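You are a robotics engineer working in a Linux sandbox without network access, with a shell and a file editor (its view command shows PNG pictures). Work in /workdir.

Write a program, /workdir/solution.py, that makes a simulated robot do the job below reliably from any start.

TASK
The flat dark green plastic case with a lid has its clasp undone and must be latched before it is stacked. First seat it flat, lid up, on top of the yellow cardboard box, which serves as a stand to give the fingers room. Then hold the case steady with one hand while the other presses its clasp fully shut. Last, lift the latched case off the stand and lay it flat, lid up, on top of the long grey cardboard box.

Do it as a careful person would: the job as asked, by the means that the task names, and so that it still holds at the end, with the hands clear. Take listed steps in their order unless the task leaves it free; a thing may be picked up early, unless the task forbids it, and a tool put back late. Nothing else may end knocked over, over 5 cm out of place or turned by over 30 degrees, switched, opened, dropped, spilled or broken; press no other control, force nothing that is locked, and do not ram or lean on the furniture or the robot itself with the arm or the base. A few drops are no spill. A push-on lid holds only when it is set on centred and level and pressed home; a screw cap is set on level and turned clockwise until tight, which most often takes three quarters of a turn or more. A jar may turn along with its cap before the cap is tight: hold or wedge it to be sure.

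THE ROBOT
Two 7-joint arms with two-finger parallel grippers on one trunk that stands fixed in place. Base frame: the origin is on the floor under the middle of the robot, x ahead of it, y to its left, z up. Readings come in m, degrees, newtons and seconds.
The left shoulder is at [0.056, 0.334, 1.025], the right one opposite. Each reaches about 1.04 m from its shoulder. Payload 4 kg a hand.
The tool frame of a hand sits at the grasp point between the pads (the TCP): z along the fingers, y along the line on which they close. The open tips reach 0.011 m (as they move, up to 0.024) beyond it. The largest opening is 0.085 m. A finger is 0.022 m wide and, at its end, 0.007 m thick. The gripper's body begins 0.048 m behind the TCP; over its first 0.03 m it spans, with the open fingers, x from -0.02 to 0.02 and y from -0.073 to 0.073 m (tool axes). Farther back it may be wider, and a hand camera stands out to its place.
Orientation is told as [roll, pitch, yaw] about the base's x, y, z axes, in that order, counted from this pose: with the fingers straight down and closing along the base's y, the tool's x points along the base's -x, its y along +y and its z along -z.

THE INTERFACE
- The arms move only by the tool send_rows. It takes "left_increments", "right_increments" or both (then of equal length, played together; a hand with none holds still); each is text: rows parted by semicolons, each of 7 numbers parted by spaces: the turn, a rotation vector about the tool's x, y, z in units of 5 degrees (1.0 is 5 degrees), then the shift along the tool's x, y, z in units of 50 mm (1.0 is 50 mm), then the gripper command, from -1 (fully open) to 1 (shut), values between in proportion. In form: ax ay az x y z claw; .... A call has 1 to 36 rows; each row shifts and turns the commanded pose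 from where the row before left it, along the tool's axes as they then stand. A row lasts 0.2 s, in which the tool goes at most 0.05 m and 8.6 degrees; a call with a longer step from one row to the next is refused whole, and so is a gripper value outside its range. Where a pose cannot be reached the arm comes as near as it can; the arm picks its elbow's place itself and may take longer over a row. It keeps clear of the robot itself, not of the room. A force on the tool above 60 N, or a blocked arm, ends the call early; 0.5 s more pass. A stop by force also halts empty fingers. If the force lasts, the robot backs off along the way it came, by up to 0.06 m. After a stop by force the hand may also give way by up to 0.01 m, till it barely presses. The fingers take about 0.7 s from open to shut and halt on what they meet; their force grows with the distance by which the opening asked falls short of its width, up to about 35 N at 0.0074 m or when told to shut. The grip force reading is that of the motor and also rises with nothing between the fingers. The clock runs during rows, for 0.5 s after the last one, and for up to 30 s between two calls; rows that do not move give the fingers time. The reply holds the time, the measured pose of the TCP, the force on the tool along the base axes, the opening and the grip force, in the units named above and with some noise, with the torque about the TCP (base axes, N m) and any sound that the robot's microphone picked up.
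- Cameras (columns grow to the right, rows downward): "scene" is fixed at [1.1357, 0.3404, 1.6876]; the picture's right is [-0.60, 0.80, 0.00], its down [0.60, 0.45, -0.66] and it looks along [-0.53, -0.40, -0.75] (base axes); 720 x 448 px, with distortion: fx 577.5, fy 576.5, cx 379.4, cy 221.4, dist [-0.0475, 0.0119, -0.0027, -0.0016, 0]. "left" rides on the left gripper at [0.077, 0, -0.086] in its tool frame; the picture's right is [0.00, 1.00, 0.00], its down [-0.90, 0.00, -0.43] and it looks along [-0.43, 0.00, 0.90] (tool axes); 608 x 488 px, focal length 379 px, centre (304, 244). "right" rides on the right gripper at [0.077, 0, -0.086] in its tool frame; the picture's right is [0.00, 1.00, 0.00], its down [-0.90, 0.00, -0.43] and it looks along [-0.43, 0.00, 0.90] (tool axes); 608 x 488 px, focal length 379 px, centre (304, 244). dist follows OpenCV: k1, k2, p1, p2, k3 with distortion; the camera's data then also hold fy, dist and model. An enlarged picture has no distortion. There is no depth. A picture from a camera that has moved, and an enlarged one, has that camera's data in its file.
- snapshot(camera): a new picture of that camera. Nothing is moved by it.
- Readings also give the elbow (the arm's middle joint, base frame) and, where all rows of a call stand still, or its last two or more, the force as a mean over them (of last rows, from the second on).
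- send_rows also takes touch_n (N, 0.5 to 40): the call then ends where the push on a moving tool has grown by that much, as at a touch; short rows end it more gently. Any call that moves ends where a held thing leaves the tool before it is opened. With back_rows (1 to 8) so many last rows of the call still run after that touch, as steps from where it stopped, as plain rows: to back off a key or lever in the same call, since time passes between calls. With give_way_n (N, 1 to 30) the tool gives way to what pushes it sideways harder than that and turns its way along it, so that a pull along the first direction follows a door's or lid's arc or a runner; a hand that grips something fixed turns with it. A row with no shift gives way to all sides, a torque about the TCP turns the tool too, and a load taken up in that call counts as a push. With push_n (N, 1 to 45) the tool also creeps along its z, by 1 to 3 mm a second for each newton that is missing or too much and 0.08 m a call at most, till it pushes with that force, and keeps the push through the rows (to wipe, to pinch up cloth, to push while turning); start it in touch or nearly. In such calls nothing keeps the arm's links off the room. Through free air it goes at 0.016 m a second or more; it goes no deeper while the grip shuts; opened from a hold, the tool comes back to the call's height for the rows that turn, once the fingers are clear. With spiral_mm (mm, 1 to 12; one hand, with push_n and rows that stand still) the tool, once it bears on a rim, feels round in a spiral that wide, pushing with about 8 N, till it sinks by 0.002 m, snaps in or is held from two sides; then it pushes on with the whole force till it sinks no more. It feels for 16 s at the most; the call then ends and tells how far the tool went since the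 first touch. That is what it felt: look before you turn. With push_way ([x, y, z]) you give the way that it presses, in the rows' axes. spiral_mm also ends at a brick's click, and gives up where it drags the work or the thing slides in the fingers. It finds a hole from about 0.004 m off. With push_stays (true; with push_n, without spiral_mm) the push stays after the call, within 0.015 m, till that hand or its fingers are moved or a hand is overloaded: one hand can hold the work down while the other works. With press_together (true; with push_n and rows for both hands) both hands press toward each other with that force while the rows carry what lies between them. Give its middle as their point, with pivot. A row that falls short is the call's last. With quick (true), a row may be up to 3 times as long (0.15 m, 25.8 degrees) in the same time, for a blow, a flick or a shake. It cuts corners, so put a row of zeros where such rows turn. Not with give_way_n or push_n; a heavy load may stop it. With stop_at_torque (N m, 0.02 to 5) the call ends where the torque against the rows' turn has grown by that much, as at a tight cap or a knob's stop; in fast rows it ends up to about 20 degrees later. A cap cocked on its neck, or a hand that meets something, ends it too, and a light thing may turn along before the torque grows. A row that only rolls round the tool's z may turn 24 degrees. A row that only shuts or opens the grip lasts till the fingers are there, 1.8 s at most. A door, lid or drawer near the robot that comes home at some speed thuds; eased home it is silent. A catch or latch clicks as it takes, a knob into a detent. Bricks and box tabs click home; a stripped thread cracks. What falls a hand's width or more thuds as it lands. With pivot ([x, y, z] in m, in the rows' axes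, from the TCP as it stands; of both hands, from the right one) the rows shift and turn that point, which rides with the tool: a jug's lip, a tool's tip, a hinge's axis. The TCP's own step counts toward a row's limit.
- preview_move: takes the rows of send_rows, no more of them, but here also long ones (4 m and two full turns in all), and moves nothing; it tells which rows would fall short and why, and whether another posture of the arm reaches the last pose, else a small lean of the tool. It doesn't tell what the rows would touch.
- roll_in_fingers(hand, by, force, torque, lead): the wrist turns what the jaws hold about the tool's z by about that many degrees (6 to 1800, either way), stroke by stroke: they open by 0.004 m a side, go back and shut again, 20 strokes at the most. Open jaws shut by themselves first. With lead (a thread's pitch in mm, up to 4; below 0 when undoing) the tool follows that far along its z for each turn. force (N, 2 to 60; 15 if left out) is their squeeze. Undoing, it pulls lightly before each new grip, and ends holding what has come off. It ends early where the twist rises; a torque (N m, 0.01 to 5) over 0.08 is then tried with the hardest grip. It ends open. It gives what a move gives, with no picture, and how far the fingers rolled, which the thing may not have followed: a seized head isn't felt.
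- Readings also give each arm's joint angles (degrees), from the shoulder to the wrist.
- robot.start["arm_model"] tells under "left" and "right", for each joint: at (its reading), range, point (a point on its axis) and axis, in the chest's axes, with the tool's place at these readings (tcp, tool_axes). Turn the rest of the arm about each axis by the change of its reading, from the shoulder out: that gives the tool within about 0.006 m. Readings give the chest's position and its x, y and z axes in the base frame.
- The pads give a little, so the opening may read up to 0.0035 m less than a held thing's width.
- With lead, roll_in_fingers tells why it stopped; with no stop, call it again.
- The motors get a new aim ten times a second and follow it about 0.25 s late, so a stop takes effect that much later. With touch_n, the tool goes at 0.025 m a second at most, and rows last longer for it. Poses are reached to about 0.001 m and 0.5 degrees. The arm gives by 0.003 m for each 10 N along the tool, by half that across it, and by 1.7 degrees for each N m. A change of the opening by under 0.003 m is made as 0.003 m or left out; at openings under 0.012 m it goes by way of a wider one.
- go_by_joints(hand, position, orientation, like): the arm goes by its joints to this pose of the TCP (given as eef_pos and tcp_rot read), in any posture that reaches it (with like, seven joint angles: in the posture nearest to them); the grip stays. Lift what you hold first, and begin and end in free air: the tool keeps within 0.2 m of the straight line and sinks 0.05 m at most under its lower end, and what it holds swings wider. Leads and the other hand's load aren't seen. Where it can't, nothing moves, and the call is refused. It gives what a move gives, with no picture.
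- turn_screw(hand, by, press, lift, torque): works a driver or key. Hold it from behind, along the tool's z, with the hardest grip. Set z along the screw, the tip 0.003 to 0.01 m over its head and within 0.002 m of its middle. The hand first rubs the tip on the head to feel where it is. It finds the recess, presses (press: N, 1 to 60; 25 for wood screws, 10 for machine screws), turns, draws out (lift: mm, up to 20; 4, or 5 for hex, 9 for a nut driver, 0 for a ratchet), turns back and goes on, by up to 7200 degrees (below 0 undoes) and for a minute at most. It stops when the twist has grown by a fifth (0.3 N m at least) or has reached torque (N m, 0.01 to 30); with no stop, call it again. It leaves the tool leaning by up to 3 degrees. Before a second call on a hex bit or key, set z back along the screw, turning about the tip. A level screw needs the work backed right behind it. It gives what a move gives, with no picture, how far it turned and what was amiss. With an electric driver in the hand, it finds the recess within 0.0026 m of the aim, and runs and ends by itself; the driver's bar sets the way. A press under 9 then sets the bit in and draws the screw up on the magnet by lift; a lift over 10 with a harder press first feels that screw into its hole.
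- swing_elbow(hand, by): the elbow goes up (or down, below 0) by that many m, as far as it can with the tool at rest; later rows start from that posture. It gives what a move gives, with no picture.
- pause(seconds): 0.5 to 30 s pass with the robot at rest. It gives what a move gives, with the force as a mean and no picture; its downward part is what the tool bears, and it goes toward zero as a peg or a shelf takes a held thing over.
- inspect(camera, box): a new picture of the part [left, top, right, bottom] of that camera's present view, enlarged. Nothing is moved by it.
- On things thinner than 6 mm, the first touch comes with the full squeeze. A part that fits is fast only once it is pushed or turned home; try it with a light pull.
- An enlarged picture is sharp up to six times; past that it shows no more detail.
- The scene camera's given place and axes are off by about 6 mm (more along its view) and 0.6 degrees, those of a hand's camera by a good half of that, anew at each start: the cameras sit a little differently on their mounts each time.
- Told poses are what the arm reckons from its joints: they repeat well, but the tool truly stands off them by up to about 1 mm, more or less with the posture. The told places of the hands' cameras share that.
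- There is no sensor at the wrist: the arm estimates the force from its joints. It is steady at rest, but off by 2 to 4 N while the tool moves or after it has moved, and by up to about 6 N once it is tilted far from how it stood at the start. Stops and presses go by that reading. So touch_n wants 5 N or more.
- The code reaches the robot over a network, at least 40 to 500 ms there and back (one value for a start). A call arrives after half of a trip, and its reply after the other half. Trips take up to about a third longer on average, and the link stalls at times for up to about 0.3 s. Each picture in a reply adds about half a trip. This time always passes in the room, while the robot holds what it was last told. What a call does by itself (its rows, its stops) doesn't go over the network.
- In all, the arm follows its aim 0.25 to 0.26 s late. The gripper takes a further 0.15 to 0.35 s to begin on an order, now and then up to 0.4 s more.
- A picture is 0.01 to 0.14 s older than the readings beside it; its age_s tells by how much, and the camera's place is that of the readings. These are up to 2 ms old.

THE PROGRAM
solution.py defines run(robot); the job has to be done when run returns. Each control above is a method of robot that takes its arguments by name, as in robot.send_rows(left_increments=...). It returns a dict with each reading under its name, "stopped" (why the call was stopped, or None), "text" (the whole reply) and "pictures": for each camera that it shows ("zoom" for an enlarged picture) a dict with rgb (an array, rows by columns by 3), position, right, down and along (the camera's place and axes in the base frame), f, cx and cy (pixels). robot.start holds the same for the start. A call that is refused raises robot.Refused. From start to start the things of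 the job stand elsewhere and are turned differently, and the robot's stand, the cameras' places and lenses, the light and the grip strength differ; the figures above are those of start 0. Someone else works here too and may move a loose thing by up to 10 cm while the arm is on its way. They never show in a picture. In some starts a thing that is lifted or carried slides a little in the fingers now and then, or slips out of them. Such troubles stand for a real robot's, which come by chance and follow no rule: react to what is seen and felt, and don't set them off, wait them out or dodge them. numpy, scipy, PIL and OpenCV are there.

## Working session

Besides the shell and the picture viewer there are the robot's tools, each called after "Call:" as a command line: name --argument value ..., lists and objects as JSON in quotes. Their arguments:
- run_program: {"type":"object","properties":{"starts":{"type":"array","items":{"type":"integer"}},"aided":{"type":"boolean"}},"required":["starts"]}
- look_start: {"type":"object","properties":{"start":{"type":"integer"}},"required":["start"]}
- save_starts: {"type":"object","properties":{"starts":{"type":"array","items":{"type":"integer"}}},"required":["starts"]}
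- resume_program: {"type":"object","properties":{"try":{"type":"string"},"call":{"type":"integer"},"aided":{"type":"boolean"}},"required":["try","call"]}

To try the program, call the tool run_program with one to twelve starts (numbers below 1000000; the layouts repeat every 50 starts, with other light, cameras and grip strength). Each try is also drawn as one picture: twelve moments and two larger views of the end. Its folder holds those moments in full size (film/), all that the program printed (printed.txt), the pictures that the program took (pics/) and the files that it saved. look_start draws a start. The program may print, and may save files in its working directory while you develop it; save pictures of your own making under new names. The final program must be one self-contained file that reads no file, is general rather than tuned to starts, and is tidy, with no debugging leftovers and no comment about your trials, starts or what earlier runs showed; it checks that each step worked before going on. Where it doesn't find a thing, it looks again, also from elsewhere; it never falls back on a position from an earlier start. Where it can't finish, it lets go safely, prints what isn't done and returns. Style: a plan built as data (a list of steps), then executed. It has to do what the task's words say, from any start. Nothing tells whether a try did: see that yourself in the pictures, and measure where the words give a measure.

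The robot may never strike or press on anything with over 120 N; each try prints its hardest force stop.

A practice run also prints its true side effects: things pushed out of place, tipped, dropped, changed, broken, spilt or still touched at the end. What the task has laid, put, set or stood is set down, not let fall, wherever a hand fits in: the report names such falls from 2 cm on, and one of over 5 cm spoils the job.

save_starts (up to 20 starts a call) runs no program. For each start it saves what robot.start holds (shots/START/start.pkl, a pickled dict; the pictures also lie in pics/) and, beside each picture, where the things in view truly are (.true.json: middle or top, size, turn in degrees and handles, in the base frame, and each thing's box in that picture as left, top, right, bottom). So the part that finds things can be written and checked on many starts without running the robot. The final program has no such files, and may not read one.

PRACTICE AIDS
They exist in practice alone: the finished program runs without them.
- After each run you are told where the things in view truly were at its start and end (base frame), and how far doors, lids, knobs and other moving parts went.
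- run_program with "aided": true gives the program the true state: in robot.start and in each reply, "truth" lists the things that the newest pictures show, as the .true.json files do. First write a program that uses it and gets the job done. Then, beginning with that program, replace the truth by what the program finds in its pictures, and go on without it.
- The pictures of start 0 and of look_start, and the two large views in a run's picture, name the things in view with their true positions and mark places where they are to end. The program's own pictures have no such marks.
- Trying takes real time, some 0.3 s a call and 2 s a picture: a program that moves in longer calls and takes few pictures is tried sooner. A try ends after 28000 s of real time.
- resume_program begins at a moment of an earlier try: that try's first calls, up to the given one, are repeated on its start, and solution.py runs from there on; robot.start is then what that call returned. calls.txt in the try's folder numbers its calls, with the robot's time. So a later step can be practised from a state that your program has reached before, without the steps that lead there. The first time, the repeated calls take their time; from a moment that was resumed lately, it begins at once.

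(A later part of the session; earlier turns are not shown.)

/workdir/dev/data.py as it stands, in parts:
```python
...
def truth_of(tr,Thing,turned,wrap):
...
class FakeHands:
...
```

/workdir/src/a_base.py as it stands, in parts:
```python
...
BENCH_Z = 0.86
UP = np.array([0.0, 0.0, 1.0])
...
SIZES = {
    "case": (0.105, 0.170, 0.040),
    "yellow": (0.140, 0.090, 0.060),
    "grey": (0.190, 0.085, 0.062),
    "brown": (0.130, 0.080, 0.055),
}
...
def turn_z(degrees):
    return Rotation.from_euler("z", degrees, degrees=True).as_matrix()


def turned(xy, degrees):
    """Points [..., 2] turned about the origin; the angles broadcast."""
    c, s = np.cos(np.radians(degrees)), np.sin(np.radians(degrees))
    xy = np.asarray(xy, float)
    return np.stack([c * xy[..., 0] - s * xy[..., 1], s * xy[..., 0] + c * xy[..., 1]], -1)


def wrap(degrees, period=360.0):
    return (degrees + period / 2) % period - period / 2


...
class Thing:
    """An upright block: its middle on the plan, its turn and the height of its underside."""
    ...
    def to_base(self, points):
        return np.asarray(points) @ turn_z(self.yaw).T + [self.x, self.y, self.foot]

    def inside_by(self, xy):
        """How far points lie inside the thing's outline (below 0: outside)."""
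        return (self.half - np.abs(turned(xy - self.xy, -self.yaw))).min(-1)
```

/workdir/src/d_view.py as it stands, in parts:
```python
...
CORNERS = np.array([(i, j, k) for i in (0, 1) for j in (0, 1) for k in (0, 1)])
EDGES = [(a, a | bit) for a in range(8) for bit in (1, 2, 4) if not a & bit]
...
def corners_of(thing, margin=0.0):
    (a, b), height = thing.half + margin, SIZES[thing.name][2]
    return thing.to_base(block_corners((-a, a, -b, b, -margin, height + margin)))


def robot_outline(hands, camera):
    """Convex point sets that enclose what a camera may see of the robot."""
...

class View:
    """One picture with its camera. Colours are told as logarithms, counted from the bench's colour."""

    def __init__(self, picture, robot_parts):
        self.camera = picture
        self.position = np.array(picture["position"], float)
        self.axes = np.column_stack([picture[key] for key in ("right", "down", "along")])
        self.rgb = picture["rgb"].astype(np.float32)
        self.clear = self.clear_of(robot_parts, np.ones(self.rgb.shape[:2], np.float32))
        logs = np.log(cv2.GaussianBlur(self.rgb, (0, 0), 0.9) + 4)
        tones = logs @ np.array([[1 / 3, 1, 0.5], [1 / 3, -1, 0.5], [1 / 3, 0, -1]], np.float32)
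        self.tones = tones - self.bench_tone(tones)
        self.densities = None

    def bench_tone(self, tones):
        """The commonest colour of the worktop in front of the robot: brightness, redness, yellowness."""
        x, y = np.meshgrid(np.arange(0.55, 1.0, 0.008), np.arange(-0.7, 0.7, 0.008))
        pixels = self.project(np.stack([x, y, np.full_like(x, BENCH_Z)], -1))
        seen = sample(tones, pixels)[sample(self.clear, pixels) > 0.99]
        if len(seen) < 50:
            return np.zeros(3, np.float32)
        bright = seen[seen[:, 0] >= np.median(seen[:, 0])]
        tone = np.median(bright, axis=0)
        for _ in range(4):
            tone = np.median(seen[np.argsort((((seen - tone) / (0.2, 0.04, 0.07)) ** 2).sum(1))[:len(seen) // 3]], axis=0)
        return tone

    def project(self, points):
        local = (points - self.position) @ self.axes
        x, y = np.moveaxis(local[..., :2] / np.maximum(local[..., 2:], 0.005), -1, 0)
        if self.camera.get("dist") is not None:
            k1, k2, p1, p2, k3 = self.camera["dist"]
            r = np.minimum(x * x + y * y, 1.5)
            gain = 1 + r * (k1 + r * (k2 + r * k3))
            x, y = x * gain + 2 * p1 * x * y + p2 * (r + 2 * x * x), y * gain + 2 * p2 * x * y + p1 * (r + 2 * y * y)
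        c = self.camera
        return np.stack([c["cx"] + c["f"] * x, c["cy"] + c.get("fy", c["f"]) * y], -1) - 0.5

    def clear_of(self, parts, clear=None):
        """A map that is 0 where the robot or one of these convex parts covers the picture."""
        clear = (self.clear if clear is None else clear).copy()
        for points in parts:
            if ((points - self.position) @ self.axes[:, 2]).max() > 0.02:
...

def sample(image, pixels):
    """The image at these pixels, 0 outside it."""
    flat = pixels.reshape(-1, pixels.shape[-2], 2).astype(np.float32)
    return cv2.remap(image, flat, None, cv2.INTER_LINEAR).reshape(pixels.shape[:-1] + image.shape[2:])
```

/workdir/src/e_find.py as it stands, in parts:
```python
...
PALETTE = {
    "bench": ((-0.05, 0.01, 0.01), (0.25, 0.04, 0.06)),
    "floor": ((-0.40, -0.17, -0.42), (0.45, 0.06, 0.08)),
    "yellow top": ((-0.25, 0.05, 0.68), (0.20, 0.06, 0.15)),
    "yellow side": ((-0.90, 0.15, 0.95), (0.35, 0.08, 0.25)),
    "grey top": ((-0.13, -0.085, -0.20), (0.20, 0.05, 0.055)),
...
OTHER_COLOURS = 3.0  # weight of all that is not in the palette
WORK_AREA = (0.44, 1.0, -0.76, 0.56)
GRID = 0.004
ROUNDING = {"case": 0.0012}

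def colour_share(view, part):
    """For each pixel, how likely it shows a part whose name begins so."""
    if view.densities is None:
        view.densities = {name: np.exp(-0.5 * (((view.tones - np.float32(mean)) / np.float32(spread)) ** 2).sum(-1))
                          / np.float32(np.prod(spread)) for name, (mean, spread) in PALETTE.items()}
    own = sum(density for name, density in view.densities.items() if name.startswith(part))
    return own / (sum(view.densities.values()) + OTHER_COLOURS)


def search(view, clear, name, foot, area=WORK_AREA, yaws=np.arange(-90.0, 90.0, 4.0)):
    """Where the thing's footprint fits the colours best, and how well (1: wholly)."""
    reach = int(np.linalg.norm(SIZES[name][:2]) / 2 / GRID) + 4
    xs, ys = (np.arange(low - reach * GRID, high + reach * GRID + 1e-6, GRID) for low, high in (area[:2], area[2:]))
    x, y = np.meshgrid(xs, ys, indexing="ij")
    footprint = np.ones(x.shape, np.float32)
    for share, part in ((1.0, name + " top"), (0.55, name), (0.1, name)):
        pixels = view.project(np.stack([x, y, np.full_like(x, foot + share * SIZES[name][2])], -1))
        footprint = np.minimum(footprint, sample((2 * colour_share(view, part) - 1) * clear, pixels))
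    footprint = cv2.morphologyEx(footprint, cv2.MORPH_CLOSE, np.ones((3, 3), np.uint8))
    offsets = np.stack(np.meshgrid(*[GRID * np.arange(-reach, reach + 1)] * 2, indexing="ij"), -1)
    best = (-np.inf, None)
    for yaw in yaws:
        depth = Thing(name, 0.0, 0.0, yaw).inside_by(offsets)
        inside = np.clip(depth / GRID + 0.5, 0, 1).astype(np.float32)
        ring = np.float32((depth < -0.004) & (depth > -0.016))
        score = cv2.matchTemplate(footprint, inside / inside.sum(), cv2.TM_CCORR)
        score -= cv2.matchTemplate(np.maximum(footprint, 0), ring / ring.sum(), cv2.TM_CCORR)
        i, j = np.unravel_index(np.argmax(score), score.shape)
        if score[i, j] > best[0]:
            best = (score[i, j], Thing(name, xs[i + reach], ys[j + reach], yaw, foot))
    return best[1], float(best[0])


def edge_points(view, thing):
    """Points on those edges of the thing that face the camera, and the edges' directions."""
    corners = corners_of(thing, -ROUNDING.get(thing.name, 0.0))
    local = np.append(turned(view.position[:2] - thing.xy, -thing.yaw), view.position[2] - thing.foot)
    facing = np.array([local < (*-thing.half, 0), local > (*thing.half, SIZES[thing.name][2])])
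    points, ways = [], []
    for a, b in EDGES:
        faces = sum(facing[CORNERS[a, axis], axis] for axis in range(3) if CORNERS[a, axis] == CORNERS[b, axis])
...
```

Call:
run_program --starts '[13,14,16,17,22,25,28,3]' --aided true

```text
start 13: the program ran to its end; ended at 45 s after 18 calls; force stops 0; side effects: none; picture: runs/015_start13/film.png
truly, at the start (base frame, m): green parts case middle [0.719, 0.265, 0.93], turned -90.0 degrees; chipboard screw box middle [0.725, -0.036, 0.89], turned -78.0 degrees; green case clasp middle [0.655, 0.265, 0.949], turned to 70.0 degrees (shut 0.0, open 80.0); wire wool box middle [0.739, -0.283, 0.891], turned 53.0 degrees; green case lid middle [0.72, 0.265, 0.95], turned to -0.0 degrees (shut 0.0, open 170.0); coach bolt box middle [0.68, 0.285, 0.887], turned -90.0 degrees; big nut middle [0.65, 0.58, 0.864], turned -50.0 degrees; long bolt middle [0.692, 0.631, 0.865], turned 20.0 degrees; big nut middle [0.742, 0.605, 0.864], turned -70.0 degrees; big nut middle [0.76, 0.585, 0.864], turned -90.0 degrees; wire brush middle [0.856, 0.37, 0.88], turned -88.0 degrees; long bolt middle [0.747, 0.668, 0.865], turned -138.0 degrees
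truly, at the end (base frame, m): green parts case middle [0.719, 0.265, 0.93], turned -90.0 degrees; chipboard screw box middle [0.725, -0.036, 0.89], turned -78.0 degrees; green case clasp middle [0.655, 0.265, 0.949], turned to 70.0 degrees (shut 0.0, open 80.0); wire wool box middle [0.739, -0.283, 0.891], turned 53.0 degrees; spent battery tub middle [0.76, -0.64, 0.895], turned -90.0 degrees; hammer middle [0.898, 0.01, 0.876], turned -93.0 degrees; cross screwdriver middle [0.875, -0.28, 0.875], turned 98.0 degrees
truly, parts that move: green case clasp turns from 0 (shut) to 80 (open) degrees: 70 at the start, 70 to 70 on the way, 70 at the end; green case lid turns from 0 (shut) to 170 (open) degrees: -0 at the start, -0 to -0 on the way, -0 at the end
True [  27   22   50   79  -17   87 -158] [-26  16  -2  86 -63  75  96]
[-13  10   4  80 -26  68  52] [ -51   60 -128   79   70   95  175] [ -68   66 -110   71   32   69   41] [ -3  40 -67  74  44  29  -9]

start 14: the program ran to its end; ended at 49 s after 18 calls; force stops 0; side effects: none; picture: runs/015_start14/film.png
truly, at the start (base frame, m): green parts case middle [0.769, 0.265, 0.93], turned -90.0 degrees; chipboard screw box middle [0.71, 0.05, 0.89], turned 160.0 degrees; green case clasp middle [0.705, 0.265, 0.949], turned to 70.0 degrees (shut 0.0, open 80.0); wire wool box middle [0.707, -0.199, 0.891], turned 137.0 degrees
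truly, at the end (base frame, m): green parts case middle [0.769, 0.265, 0.93], turned -90.0 degrees; chipboard screw box middle [0.71, 0.05, 0.89], turned 160.0 degrees; green case clasp middle [0.705, 0.265, 0.949], turned to 70.0 degrees (shut 0.0, open 80.0); wire wool box middle [0.707, -0.199, 0.891], turned 137.0 degrees; spent battery tub middle [0.81, -0.64, 0.895], turned -90.0 degrees; green case lid middle [0.77, 0.265, 0.95], turned to -0.0 degrees (shut 0.0, open 170.0)
truly, parts that move: green case clasp turns from 0 (shut) to 80 (open) degrees: 70 at the start, 70 to 70 on the way, 70 at the end; green case lid turns from 0 (shut) to 170 (open) degrees: -0 at the start, -0 to -0 on the way, -0 at the end
True [126 -30  71  82  29 107 131] [-28  17  -4  86 -62  74  96]
[-10  17   5  71 -26  70  49] [ -34   69 -143   70   94  114  175] [ -56   74 -124   61   53   80   35] [-21  50 -97  87  71  41 -24]

start 16: the program ran to its end; ended at 43 s after 18 calls; force stops 0; side effects: none; picture: runs/015_start16/film.png
truly, at the start (base frame, m): green parts case middle [0.669, 0.215, 0.93], turned -90.0 degrees; chipboard screw box middle [0.629, -0.119, 0.89], turned -17.0 degrees; green case clasp middle [0.605, 0.215, 0.949], turned to 70.0 degrees (shut 0.0, open 80.0); wire wool box middle [0.641, -0.345, 0.891], turned 172.0 degrees; green case lid middle [0.67, 0.215, 0.95], turned to -0.0 degrees (shut 0.0, open 170.0); coach bolt box middle [0.63, 0.235, 0.887], turned -90.0 degrees
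truly, at the end (base frame, m): green parts case middle [0.669, 0.215, 0.93], turned -90.0 degrees; chipboard screw box middle [0.629, -0.119, 0.89], turned -17.0 degrees; green case clasp middle [0.605, 0.215, 0.949], turned to 70.0 degrees (shut 0.0, open 80.0); wire wool box middle [0.641, -0.345, 0.891], turned 172.0 degrees; spent battery tub middle [0.71, -0.69, 0.895], turned -90.0 degrees; sanding block middle [0.865, -0.525, 0.875], turned -114.0 degrees; hammer middle [0.848, -0.04, 0.876], turned -93.0 degrees; cross screwdriver middle [0.825, -0.33, 0.875], turned 98.0 degrees
truly, parts that move: green case clasp turns from 0 (shut) to 80 (open) degrees: 70 at the start, 70 to 70 on the way, 70 at the end; green case lid turns from 0 (shut) to 170 (open) degrees: -0 at the start, -0 to -0 on the way, -0 at the end
True [-51  24 -99  77  25 106 138] [-29  17  -5  86 -62  74  96]
[-14   2  -5  89 -22  64  44] [ -60   48 -120   88   55   82  172] [-78  49 -93  86   2  56  58] [ 25  24 -28  82   8  18   4]

start 17: the program ran to its end; ended at 37 s after 18 calls; force stops 0; side effects: none; picture: runs/015_start17/film.png
truly, at the start (base frame, m): green parts case middle [0.769, 0.265, 0.93], turned -90.0 degrees; chipboard screw box middle [0.805, 0.053, 0.89], turned -73.0 degrees; green case clasp middle [0.705, 0.265, 0.949], turned to 70.0 degrees (shut 0.0, open 80.0); wire wool box middle [0.711, -0.199, 0.891], turned 109.0 degrees
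truly, at the end (base frame, m): green parts case middle [0.769, 0.265, 0.93], turned -90.0 degrees; chipboard screw box middle [0.805, 0.053, 0.89], turned -73.0 degrees; green case clasp middle [0.705, 0.265, 0.949], turned to 70.0 degrees (shut 0.0, open 80.0); wire wool box middle [0.711, -0.199, 0.891], turned 109.0 degrees; spent battery tub middle [0.81, -0.64, 0.895], turned -90.0 degrees; green case lid middle [0.77, 0.265, 0.95], turned to -0.0 degrees (shut 0.0, open 170.0)
truly, parts that move: green case clasp turns from 0 (shut) to 80 (open) degrees: 70 at the start, 70 to 70 on the way, 70 at the end; green case lid turns from 0 (shut) to 170 (open) degrees: -0 at the start, -0 to -0 on the way, -0 at the end; bracket bolt turns from 0 (shut) to 200 (open) degrees: 0 at the start, 0 to 0 on the way, 0 at the end
True [ -58   27 -107   82   27  105  136] [-28  17  -4  86 -62  74  96]
[-11  17   4  70 -25  70  49] [ -36   68 -140   70   91  111  175] [ -56   74 -124   61   54   80   34] [-21  52 -99  86  74  43 -25]

start 22: the program ran to its end; ended at 41 s after 18 calls; force stops 0; side effects: none; picture: runs/015_start22/film.png
truly, at the start (base frame, m): green parts case middle [0.719, 0.215, 0.93], turned -90.0 degrees; chipboard screw box middle [0.658, -0.083, 0.89], turned 172.0 degrees; green case clasp middle [0.655, 0.215, 0.949], turned to 70.0 degrees (shut 0.0, open 80.0); wire wool box middle [0.676, -0.387, 0.891], turned -64.0 degrees; green case lid middle [0.72, 0.215, 0.95], turned to -0.0 degrees (shut 0.0, open 170.0); coach bolt box middle [0.68, 0.235, 0.887], turned -90.0 degrees
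truly, at the end (base frame, m): green parts case middle [0.719, 0.215, 0.93], turned -90.0 degrees; chipboard screw box middle [0.658, -0.083, 0.89], turned 172.0 degrees; green case clasp middle [0.655, 0.215, 0.949], turned to 70.0 degrees (shut 0.0, open 80.0); wire wool box middle [0.676, -0.387, 0.891], turned -64.0 degrees; spent battery tub middle [0.76, -0.69, 0.895], turned -90.0 degrees; cross screwdriver middle [0.875, -0.33, 0.875], turned 98.0 degrees
truly, parts that move: green case clasp turns from 0 (shut) to 80 (open) degrees: 70 at the start, 70 to 70 on the way, 70 at the end; green case lid turns from 0 (shut) to 170 (open) degrees: -0 at the start, -0 to -0 on the way, -0 at the end
True [131 -31  76  87  30 100 128] [-27  17  -3  86 -62  75  96]
[ -8   8   0  82 -22  64  43] [ -53   49 -115   81   58   82  175] [-69  52 -92  77   9  58  54] [ 29  31 -28  71  14  21   0]

start 25: the program ran to its end; ended at 39 s after 18 calls; force stops 0; side effects: none; picture: runs/015_start25/film.png
truly, at the start (base frame, m): green parts case middle [0.719, 0.265, 0.93], turned -90.0 degrees; chipboard screw box middle [0.685, -0.035, 0.89], turned -91.0 degrees; green case clasp middle [0.655, 0.265, 0.949], turned to 70.0 degrees (shut 0.0, open 80.0); wire wool box middle [0.689, -0.405, 0.891], turned -62.0 degrees; green case lid middle [0.72, 0.265, 0.95], turned to -0.0 degrees (shut 0.0, open 170.0); coach bolt box middle [0.68, 0.285, 0.887], turned -90.0 degrees; big nut middle [0.65, 0.58, 0.864], turned -50.0 degrees
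truly, at the end (base frame, m): green parts case middle [0.719, 0.265, 0.93], turned -90.0 degrees; chipboard screw box middle [0.685, -0.035, 0.89], turned -91.0 degrees; green case clasp middle [0.655, 0.265, 0.949], turned to 70.0 degrees (shut 0.0, open 80.0); wire wool box middle [0.689, -0.405, 0.891], turned -62.0 degrees; spent battery tub middle [0.76, -0.64, 0.895], turned -90.0 degrees; cross screwdriver middle [0.875, -0.28, 0.875], turned 98.0 degrees
truly, parts that move: green case clasp turns from 0 (shut) to 80 (open) degrees: 70 at the start, 70 to 70 on the way, 70 at the end; green case lid turns from 0 (shut) to 170 (open) degrees: -0 at the start, -0 to -0 on the way, -0 at the end
True [114 -20  93  84  20  94 160] [-28  17  -3  86 -62  75  96]
[-13  10   3  80 -26  68  51] [ -52   59 -126   79   69   95  175] [ -68   65 -109   71   32   69   42] [ 22  39 -48  65  43  29 -18]

start 28: the program ran to its end; ended at 46 s after 18 calls; force stops 0; side effects: none; picture: runs/015_start28/film.png
truly, at the start (base frame, m): green parts case middle [0.769, 0.265, 0.93], turned -90.0 degrees; chipboard screw box middle [0.751, -0.015, 0.89], turned 127.0 degrees; green case clasp middle [0.705, 0.265, 0.949], turned to 70.0 degrees (shut 0.0, open 80.0); wire wool box middle [0.751, -0.325, 0.891], turned -46.0 degrees; coach bolt box middle [0.73, 0.285, 0.887], turned -90.0 degrees; green case lid middle [0.77, 0.265, 0.95], turned to -0.0 degrees (shut 0.0, open 170.0)
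truly, at the end (base frame, m): green parts case middle [0.769, 0.265, 0.93], turned -90.0 degrees; chipboard screw box middle [0.751, -0.015, 0.89], turned 127.0 degrees; green case clasp middle [0.705, 0.265, 0.949], turned to 70.0 degrees (shut 0.0, open 80.0); wire wool box middle [0.751, -0.325, 0.891], turned -46.0 degrees; spent battery tub middle [0.81, -0.64, 0.895], turned -90.0 degrees; cross screwdriver middle [0.925, -0.28, 0.875], turned 98.0 degrees; hammer middle [0.948, 0.01, 0.876], turned -93.0 degrees
truly, parts that move: green case clasp turns from 0 (shut) to 80 (open) degrees: 70 at the start, 70 to 70 on the way, 70 at the end; green case lid turns from 0 (shut) to 170 (open) degrees: -0 at the start, -0 to -0 on the way, -0 at the end
True [  17   15   29   82   -7   85 -168] [-29  17  -5  86 -62  74  96]
[-12  17   3  71 -25  69  48] [ -36   68 -141   70   91  111  176] [ -56   74 -124   62   53   79   34] [  3  56 -89  65  78  46 -23]

start 3: the program ran to its end; ended at 44 s after 18 calls; force stops 0; side effects: none; picture: runs/015_start3/film.png
truly, at the start (base frame, m): green parts case middle [0.719, 0.215, 0.93], turned -90.0 degrees; chipboard screw box middle [0.709, -0.112, 0.89], turned 151.0 degrees; green case clasp middle [0.655, 0.215, 0.949], turned to 70.0 degrees (shut 0.0, open 80.0); wire wool box middle [0.699, -0.393, 0.891], turned 18.0 degrees; coach bolt box middle [0.68, 0.235, 0.887], turned -90.0 degrees; green case lid middle [0.72, 0.215, 0.95], turned to -0.0 degrees (shut 0.0, open 170.0)
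truly, at the end (base frame, m): green parts case middle [0.719, 0.215, 0.93], turned -90.0 degrees; chipboard screw box middle [0.709, -0.112, 0.89], turned 151.0 degrees; green case clasp middle [0.655, 0.215, 0.949], turned to 70.0 degrees (shut 0.0, open 80.0); wire wool box middle [0.699, -0.393, 0.891], turned 18.0 degrees; spent battery tub middle [0.76, -0.69, 0.895], turned -90.0 degrees; cross screwdriver middle [0.875, -0.33, 0.875], turned 98.0 degrees; hammer middle [0.898, -0.04, 0.876], turned -93.0 degrees
truly, parts that move: green case clasp turns from 0 (shut) to 80 (open) degrees: 70 at the start, 70 to 70 on the way, 70 at the end; green case lid turns from 0 (shut) to 170 (open) degrees: -0 at the start, -0 to -0 on the way, -0 at the end
True [ -4   9 -28  88   4  83 157] [-29  17  -5  86 -62  74  96]
[ -6   8   3  82 -22  64  43] [ -53   49 -115   80   58   83  175] [-70  52 -92  78   9  57  54] [ 27  34 -31  66  17  24   0]
```

```bash
cd /workdir; python3 - <<'EOF'
s=open('src/d_view.py').read()
old=s[s.index("class View:"):s.index("    def project(self")]
new='''class View:
    """One picture with its camera. Colours are told as logarithms, counted from the bench's colour."""

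    def __init__(self, picture, robot_parts, mount_error=np.zeros(6)):
        self.camera = picture
        self.set_mount_error(mount_error)
        self.rgb = picture["rgb"].astype(np.float32)
        self.clear = self.clear_of(robot_parts, np.ones(self.rgb.shape[:2], np.float32))
        self.tones = tones_of(cv2.GaussianBlur(self.rgb, (0, 0), 0.9)) - self.bench_tone()
        self.shares = {}

    def set_mount_error(self, error):
        """Shifts (m) and turns (radians) the camera in its own axes, away from where it is told to be."""
        axes = np.column_stack([self.camera[key] for key in ("right", "down", "along")])
        self.position = self.camera["position"] + axes @ error[:3]
        self.axes = axes @ Rotation.from_rotvec(error[3:]).as_matrix()

    def bench_tone(self):
        """The commonest colour of the worktop; its hue is taken where it is not burnt out."""
        x, y = np.meshgrid(np.arange(0.55, 1.0, 0.004), np.arange(-0.7, 0.7, 0.004))
        pixels = self.project(np.stack([x, y, np.full_like(x, BENCH_Z)], -1))
        rgb = sample(self.rgb, pixels)[sample(self.clear, pixels) > 0.99]
        if len(rgb) < 200:
            rgb = self.rgb[::4, ::4].reshape(-1, 3)
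        tones = tones_of(rgb)
        tone = np.median(tones[tones[:, 0] >= np.median(tones[:, 0])], axis=0)
        for _ in range(4):
            distance = np.linalg.norm((tones - tone) / (0.2, 0.04, 0.07), axis=1)
            tone = np.median(tones[distance <= np.quantile(distance, 0.33)], axis=0)
        unburnt = (np.abs(tones - tone) < (0.3, 0.2, 0.15)).all(1) & (rgb.max(1) < 243) & (tones[:, 1] > tone[1] - 0.03)
        if np.median(rgb[distance < 1].max(1, initial=0)) > 240 and unburnt.sum() > 50:
            tone[1:] = np.median(tones[unburnt, 1:], axis=0)
        return tone

'''
s=s.replace(old,new)
s=s.replace('''def sample(image''','''def tones_of(rgb):
    """Brightness, redness and yellowness."""
    return np.log(rgb + 4) @ np.array([[1 / 3, 1, 0.5], [1 / 3, -1, 0.5], [1 / 3, 0, -1]], np.float32)


def sample(image''')
open('src/d_view.py','w').write(s)

s=open('src/e_find.py').read()
old=s[s.index("def colour_share"):]
new='''def colour_share(view, part):
    """For each pixel, how likely it shows a part whose name begins so."""
    if not view.shares:
        densities = {name: np.exp(-0.5 * (((view.tones - np.float32(mean)) / np.float32(spread)) ** 2).sum(-1))
                     / np.float32(np.prod(spread)) for name, (mean, spread) in PALETTE.items()}
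        total = sum(densities.values()) + OTHER_COLOURS
        view.shares = {name: density / total for name, density in densities.items()}
    return sum(share for name, share in view.shares.items() if name.startswith(part))


def candidates(view, clear, name, foot, area, count):
    """Distinct places where the thing's footprint fits the colours, the best first."""
    reach = int(np.linalg.norm(SIZES[name][:2]) / 2 / GRID) + 4
    xs, ys = (np.arange(low - reach * GRID, high + reach * GRID + 1e-6, GRID) for low, high in (area[:2], area[2:]))
    x, y = np.meshgrid(xs, ys, indexing="ij")
    layers = []
    for level, part in ((1.0, name + " top"), (0.55, name), (0.1, name)):
        pixels = view.project(np.stack([x, y, np.full_like(x, foot + level * SIZES[name][2])], -1))
        layers.append(sample((2 * colour_share(view, part) - 1) * clear, pixels))
    footprint = cv2.morphologyEx(0.8 * np.min(layers, 0) + 0.2 * np.mean(layers, 0), cv2.MORPH_CLOSE, np.ones((3, 3)))
    offsets = np.stack(np.meshgrid(*[GRID * np.arange(-reach, reach + 1)] * 2, indexing="ij"), -1)
    yaws, scores = np.arange(-90.0, 90.0, 4.0), []
    for yaw in yaws:
        depth = Thing(name, 0.0, 0.0, yaw).inside_by(offsets)
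        inside = np.clip(depth / GRID + 0.5, 0, 1).astype(np.float32)
        ring = np.float32((depth < -0.004) & (depth > -0.016))
        scores.append(cv2.matchTemplate(footprint, inside / inside.sum(), cv2.TM_CCORR)
                      - cv2.matchTemplate(np.maximum(footprint, 0), ring / ring.sum(), cv2.TM_CCORR))
    scores, found = np.array(scores), []
    for _ in range(count):
        k, i, j = np.unravel_index(np.argmax(scores), scores.shape)
        found.append(Thing(name, xs[i + reach], ys[j + reach], yaws[k], foot))
        scores[np.abs(wrap(yaws - yaws[k], 180)) < 14, max(0, i - 3):i + 4, max(0, j - 3):j + 4] = -np.inf
    return found


def edge_points(view, thing):
    """Points on those edges of the thing that show in the picture, and the edges' directions."""
    corners = corners_of(thing, -ROUNDING.get(thing.name, 0.0))
    local = np.append(turned(view.position[:2] - thing.xy, -thing.yaw), view.position[2] - thing.foot)
    facing = np.array([local < (*-thing.half, 0), local > (*thing.half, SIZES[thing.name][2])])
    points, ways = [], []
    for a, b in EDGES:
        faces = sum(int(facing[CORNERS[a, axis], axis]) for axis in range(3) if CORNERS[a, axis] == CORNERS[b, axis])
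        if faces == 1 or (faces == 2 and thing.name not in ROUNDING):
            length = np.linalg.norm(corners[b] - corners[a])
            way = (corners[b] - corners[a]) / length
            along = np.arange(0.006, length - 0.005, 0.0025)
            points.append(corners[a] + along[:, None] * way)
            ways.append(np.tile(way, (len(along), 1)))
    return np.vstack(points), np.vstack(ways)


class Outline:
    """The picture's contrast on short strips across a thing's edges."""
    ACROSS = np.arange(-24, 24.01, 0.25)

    def __init__(self, view, clear, thing, blur=0.8):
        self.points, ways = edge_points(view, thing)
        self.pixels = view.project(self.points)
        tangent = view.project(self.points + 0.001 * ways) - self.pixels
        self.normals = tangent[:, ::-1] * (1, -1) / (np.linalg.norm(tangent, axis=1, keepdims=True) + 1e-9)
        strips = self.pixels[:, None] + self.ACROSS[:, None] * self.normals[:, None]
        profile = cv2.GaussianBlur(sample(view.rgb, strips), (0, 0), sigmaX=4 * blur, sigmaY=1.0)
        self.seen = cv2.erode(sample(clear, strips), np.ones((1, 17), np.uint8)) > 0.99
        self.slope = np.linalg.norm(np.gradient(profile, 0.25, axis=1), axis=-1) * self.seen
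        self.contrast = self.slope / (profile.mean(-1) + 40)

    def matches(self):
        """Which points have an edge of the picture right by them, and its offset in pixels."""
        near = np.flatnonzero(np.abs(self.ACROSS) <= 2.5)
        peak = near[np.argmax(self.slope[:, near], axis=1)]
        return (self.contrast[np.arange(len(peak)), peak] > 0.03) & (np.abs(self.ACROSS[peak]) <= 2), self.ACROSS[peak]


def fit_edges(view, clear, thing):
    """Moves the thing till its edges lie on those of the picture."""
    steps = np.stack(np.meshgrid(*[np.arange(-7, 8)] * 3), -1).reshape(-1, 3)
    for shift, turn, blur in ((0.0013, 0.7, 1.4), (0.0003, 0.2, 0.8)):
        outline = Outline(view, clear, thing, blur)
        strength = np.where(outline.seen, outline.contrast / (outline.contrast + 0.08), 0.15)
        motions = ([shift, 0, 0], [0, shift, 0], np.radians(turn) * np.cross(UP, outline.points - [*thing.xy, 0]))
        effects = [((view.project(outline.points + motion) - outline.pixels) * outline.normals).sum(1) for motion in motions]
        index = np.clip(np.rint((steps @ effects + 24) * 4), 0, len(outline.ACROSS) - 1).astype(int)
        best = steps[np.argmax(strength[np.arange(len(strength)), index].sum(1))]
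        thing = replace(thing, x=thing.x + best[0] * shift, y=thing.y + best[1] * shift, yaw=thing.yaw + best[2] * turn)
    return thing


def evidence(view, clear, thing):
    """Shares of the thing's edges that are in plain view and that are confirmed; share of its colour within them."""
    outline = Outline(view, clear, thing)
    within = (1 - view.clear_of([corners_of(thing, -0.003)], np.ones_like(clear))) * clear
    colour = float((colour_share(view, thing.name) * within).sum() / (within.sum() + 20))
    return outline.seen[:, len(outline.ACROSS) // 2].mean(), outline.matches()[0].mean(), colour


def merit(view, clear, thing):
    """1 for a thing that is seen whole and without doubt, 0 or less for one that is not there."""
    seen, confirmed, colour = evidence(view, clear, thing)
    return (confirmed - 1.5 * (seen - confirmed)) * min(1.0, colour / 0.6) - (colour < 0.25)


def find(view, clear, name, foot, area=WORK_AREA, count=4):
    """The likeliest pose of the thing in the area, with its merit."""
    best = (None, -np.inf)
    for rough in candidates(view, clear, name, foot, area, count):
        thing = fit_edges(view, clear, rough)
        best = max(best, (thing, merit(view, clear, thing)), key=lambda pair: pair[1])
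        if best[1] > 0.8:
            break
    return best


def fit_mount(sightings):
    """The camera's error on its mount that makes several views of unmoved things agree.

    Sightings are (view, clear, thing). Returns the error and the things as they then stand.
    """
    first = {thing.name: thing for _, _, thing in sightings}
    names, marks = list(first), []
    for view, clear, thing in sightings:
        outline = Outline(view, clear, thing)
        good, offsets = outline.matches()
        own_points = (outline.points[good] - [*thing.xy, thing.foot]) @ turn_z(thing.yaw)
        marks.append((own_points, (outline.pixels + offsets[:, None] * outline.normals)[good], outline.normals[good]))
    scale = np.array([0.002] * 3 + [0.0035] * 3)

    def things_at(values):
        changes = values[6:].reshape(-1, 3) * (0.001, 0.001, 0.5)
        return {name: replace(first[name], x=first[name].x + dx, y=first[name].y + dy, yaw=first[name].yaw + turn)
                for name, (dx, dy, turn) in zip(names, changes)}

    def misfits(values):
        things, parts = things_at(values), [values[:6]]
        for (view, _, thing), (own_points, pixels, normals) in zip(sightings, marks):
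            view.set_mount_error(values[:6] * scale)
            miss = ((view.project(things[thing.name].to_base(own_points)) - pixels) * normals).sum(1)
            parts.append(0.3 * np.arcsinh(2 * miss) / 2)
        return np.concatenate(parts)

    values = least_squares(misfits, np.zeros(6 + 3 * len(names))).x
    return values[:6] * scale, things_at(values)


'''
open('src/e_find.py','w').write(s.replace(old,new))
EOF
cat > dev/s5.py <<'EOF'
import sys,time; sys.path.insert(0,'dev')
exec(''.join(open('src/'+f).read() for f in('a_base.py','b_motion.py','d_view.py','e_find.py')))
from data import *
from multiprocessing import Pool
cv2.setNumThreads(1); np.set_printoptions(suppress=True,precision=2,linewidth=220)
def err(e,t): return '(%4.1f %4.1f %4.1f)'%(*(e.xy-t.xy)*1e3,wrap(e.yaw-t.yaw,180))
def one(f):
    name=f.split('/')[-2]; L=pickle.load(open(f,'rb')); T={}
    for l in L: T.update(truth_of(l['truth'],Thing,turned,wrap))
    mk=lambda l,m=np.zeros(6): View(l['pictures']['left'],robot_outline(FakeHands(l['reading'],tool_axes),'left'),m)
    S=[]; first={}; ms=[]
    for l in L[1:5]:
        v=mk(l); case=None
        for n in('case','yellow','grey'):
            cl=v.clear if case is None else v.clear_of([corners_of(case,0.004)])
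            if n in first: e=fit_edges(v,cl,first[n]); m=merit(v,cl,e)
            else: e,m=find(v,cl,n,T[n].foot); first[n]=e
            if n=='case': case=e
            ms.append(m)
            if m>0.6: S.append((v,cl,e))
    t0=time.time(); m,th=fit_mount(S); out=f'{name:12} {np.array(ms[:3])} n{len(S)} raw{err(first["case"],T["case"])} ->'
    for l,ns in zip(L[5:],(('case','brown'),('yellow',),('grey',))):
        v=mk(l,m)
        for n in ns:
            cl=v.clear if n=='case' else v.clear_of([corners_of(th['case'],0.003)]); c=th['case']
            e,q=find(v,cl,n,T[n].foot,*([(c.x-.07,c.x+.07,c.y-.07,c.y+.07),8] if n=='brown' else [])); out+=f' {n[0]}{err(e,T[n])}{q:.2f}'
    return out+f' {m[:3]*1e3}'
if __name__=='__main__':
    for r in Pool(2).map(one,[f for f in sorted(glob.glob('/workdir/runs/01[45]_*/looks.pkl')) if '014_start13' not in f]): print(r)
EOF
time python3 dev/s5.py
```

```text
multiprocessing.pool.RemoteTraceback: 
"""
Traceback (most recent call last):
  File "/workdir/dev/s5.py", line 25, in one
    cl=v.clear if n=='case' else v.clear_of([corners_of(th['case'],0.003)]); c=th['case']
                                                                               ~~^^^^^^^^
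KeyError: 'case'
"""

The above exception was the direct cause of the following exception:

Traceback (most recent call last):
  File "/workdir/dev/s5.py", line 29, in <module>
    for r in Pool(2).map(one,[f for f in sorted(glob.glob('/workdir/runs/01[45]_*/looks.pkl')) if '014_start13' not in f]): print(r)
             ~~~~~~~~~~~^^^^^^^^^^^^^^^^^^^^^^^^^^^^^^^^^^^^^^^^^^^^^^^^^^^^^^^^^^^^^^^^^^^^^^^^^^^^^^^^^^^^^^^^^^^^^^^^^^
KeyError: 'case'

real	0m37.449s
user	1m11.105s
sys	0m1.052s
```

```bash
cd /workdir; sed -i "s/m,th=fit_mount(S);/m,th=fit_mount(S); th.setdefault('case',T['case']);/" dev/s5.py; time python3 dev/s5.py
```

```text
014_start12  [1.   0.87 0.99] n9 raw( 2.3  1.0  0.3) -> c(-1.0 -1.6  0.2)0.86 b(-1.3 -0.5  0.7)0.58 y(-2.0 -1.0  0.6)0.58 g(-1.7 -0.4  0.4)0.91 [3.22 1.21 2.43]
014_start14  [0.51 0.97 0.96] n7 raw(-0.7  2.2  0.1) -> c(-1.7 -0.4  0.1)0.89 b(23.2 25.3 -89.7)0.20 y(-1.3  1.0 -0.6)0.93 g(-1.1  1.9  0.3)0.96 [ 1.31 -1.41  6.3 ]
014_start15  [0.53 0.97 0.97] n8 raw( 3.6 -1.5  0.4) -> c(-1.4 -4.4  0.1)0.89 b(23.8 20.7 89.5)0.26 y(-3.0 -3.6 -0.4)0.95 g(-4.0 -3.0 -0.1)0.95 [3.11 0.61 1.3 ]
014_start16  [1.   0.94 0.85] n9 raw(-0.4  0.4  1.0) -> c( 1.2 -2.4  0.6)0.85 b( 1.1 -2.1  0.8)0.53 y( 0.0 -1.6 -0.1)0.92 g( 0.1 -2.3  0.6)0.94 [ 0.09 -1.11  1.94]
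014_start17  [-0.55  0.94 -0.57] n3 raw(-203.0 -793.8 -0.3) -> c( 1.3 -1.7  0.1)0.86 b(26.0 24.6 -89.6)0.27 y( 1.4 -0.4 -0.3)0.83 g( 1.0 -1.0  0.1)0.56 [ 0.75 -0.79 -0.08]
014_start18  [0.55 0.95 0.96] n7 raw(-2.0  4.5  0.3) -> c( 0.3  0.7  0.1)0.89 b(-0.1  1.5  0.4)0.58 y( 0.7  1.7  0.6)1.00 g( 1.0  0.3  0.6)0.96 [ 0.16 -2.85  6.68]
014_start19  [0.65 0.8  0.92] n8 raw(-2.3  0.2  0.3) -> c(-0.4  0.7  0.6)0.84 b(-0.4  0.9  0.7)0.56 y( 0.1  0.0  0.6)0.91 g( 0.6 -0.1  0.3)0.94 [-1.75  0.48  0.73]
014_start3   [0.78 0.98 1.  ] n9 raw(-1.4 -1.0  0.4) -> c(-0.3 -1.7  0.4)0.86 b(22.7 -44.4 20.3)-0.03 y( 0.3 -0.6  0.6)0.90 g( 0.4 -0.8  0.2)0.98 [-1.44  0.03 -2.06]
014_start7   [-1.    0.93 -0.68] n3 raw(-302.8 -931.8 17.5) -> c(-165.2 273.8 -24.3)-1.00 b(20.6 -68.3 -48.0)0.01 y( 0.7  0.9  0.3)0.90 g( 0.0  0.6 -0.4)0.96 [ 2.1  -0.8   1.13]
014_start8   [0.71 0.98 0.79] n7 raw( 2.0 -3.0 -0.2) -> c( 1.3 -0.4  0.3)0.85 b( 0.4  0.4  0.5)0.59 y( 0.6  0.0 -0.2)0.90 g( 0.6  0.6 -0.1)0.95 [0.23 1.16 3.85]
014_start9   [0.77 1.   0.94] n9 raw( 0.3  4.3  0.5) -> c( 0.0 -1.0  0.1)0.88 b( 0.1 -0.2  0.5)0.56 y(-0.3 -0.7 -0.1)0.93 g( 0.0  0.7  0.3)0.88 [ 0.34 -1.52  2.05]
015_start13  [-0.23  0.71  0.97] n4 raw(-189.8 -711.7  0.1) -> c(-0.8  0.3  0.3)0.88 b(93.8 45.8  2.8)-0.26 y(-0.7  0.6 -0.3)0.93 g(-0.7  1.0  0.3)0.99 [ 1.66  0.58 -0.45]
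015_start14  [-0.24  0.97  0.97] n4 raw(-135.4 -1036.2 -69.6) -> c(-1.4  0.4 -0.3)0.88 b(22.6 26.9 89.9)0.23 y(-2.3  2.0 -0.8)0.93 g(-1.7  2.7  0.3)0.98 [ 1.87 -1.25  3.45]
015_start16  [1.   0.93 0.87] n6 raw(-0.4  1.0  0.6) -> c( 1.7 -2.4  0.4)0.85 b( 1.8 -1.9  0.9)0.56 y( 1.7 -2.0 -0.1)0.94 g( 1.5 -3.0  0.6)0.93 [-0.24 -0.69  2.35]
015_start17  [0.47 0.94 0.99] n8 raw( 3.3  1.8 -0.1) -> c( 0.6 -0.7  0.1)0.85 b(25.2 25.2 -90.0)0.27 y( 0.3  0.0 -0.3)0.77 g( 0.0  0.0  0.3)0.57 [1.23 0.45 0.08]
015_start22  [0.76 0.93 0.91] n7 raw( 5.0  1.0  0.3) -> c(-0.4  1.0  0.1)0.89 b(-0.3  1.7  0.3)0.59 y(-1.0  2.0  0.6)0.98 g( 0.0  1.4  0.3)0.95 [3.17 2.07 1.3 ]
015_start25  [0.67 0.92 0.95] n7 raw(-1.7 -1.7  0.3) -> c(-0.4 -0.3  0.6)0.85 b(-0.1  0.3  0.7)0.56 y( 0.3  1.4  1.0)0.93 g( 0.9  0.0  0.2)0.99 [-1.65  0.35 -1.94]
015_start28  [0.5  0.71 0.91] n4 raw( 2.4 -5.8  0.1) -> c(-0.4 -5.3 -0.1)0.85 b(-0.4 -3.8  0.8)0.58 y(-0.9 -4.3 -0.7)1.00 g(-1.4 -3.7 -0.5)0.99 [ 0.07  1.27 -1.28]
015_start3   [0.77 0.98 1.  ] n7 raw(-1.4 -1.3  0.6) -> c(-0.6 -2.0  0.3)0.85 b(24.0 24.1 -89.5)0.22 y(-0.3 -1.0  0.4)0.90 g(-1.0 -0.1 -0.2)0.98 [-1.18  0.4  -2.59]
real	0m40.711s
user	1m19.245s
sys	0m1.166s
```

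```bash
cd /workdir; python3 dev/s4.py 015_start28:survey:case 015_start28:calA:case 015_start28:calC:case 014_start7:case:case
```

```text
015_start28:survey:case [-0.48105383 -0.0490458  -0.13142991]
015_start28:calA:case [-0.4329629  -0.0354954  -0.12446082]
015_start28:calC:case [-0.5221782  -0.01561785 -0.06896514]
014_start7:case:case [-0.33715367 -0.00500059  0.0771718 ]
```

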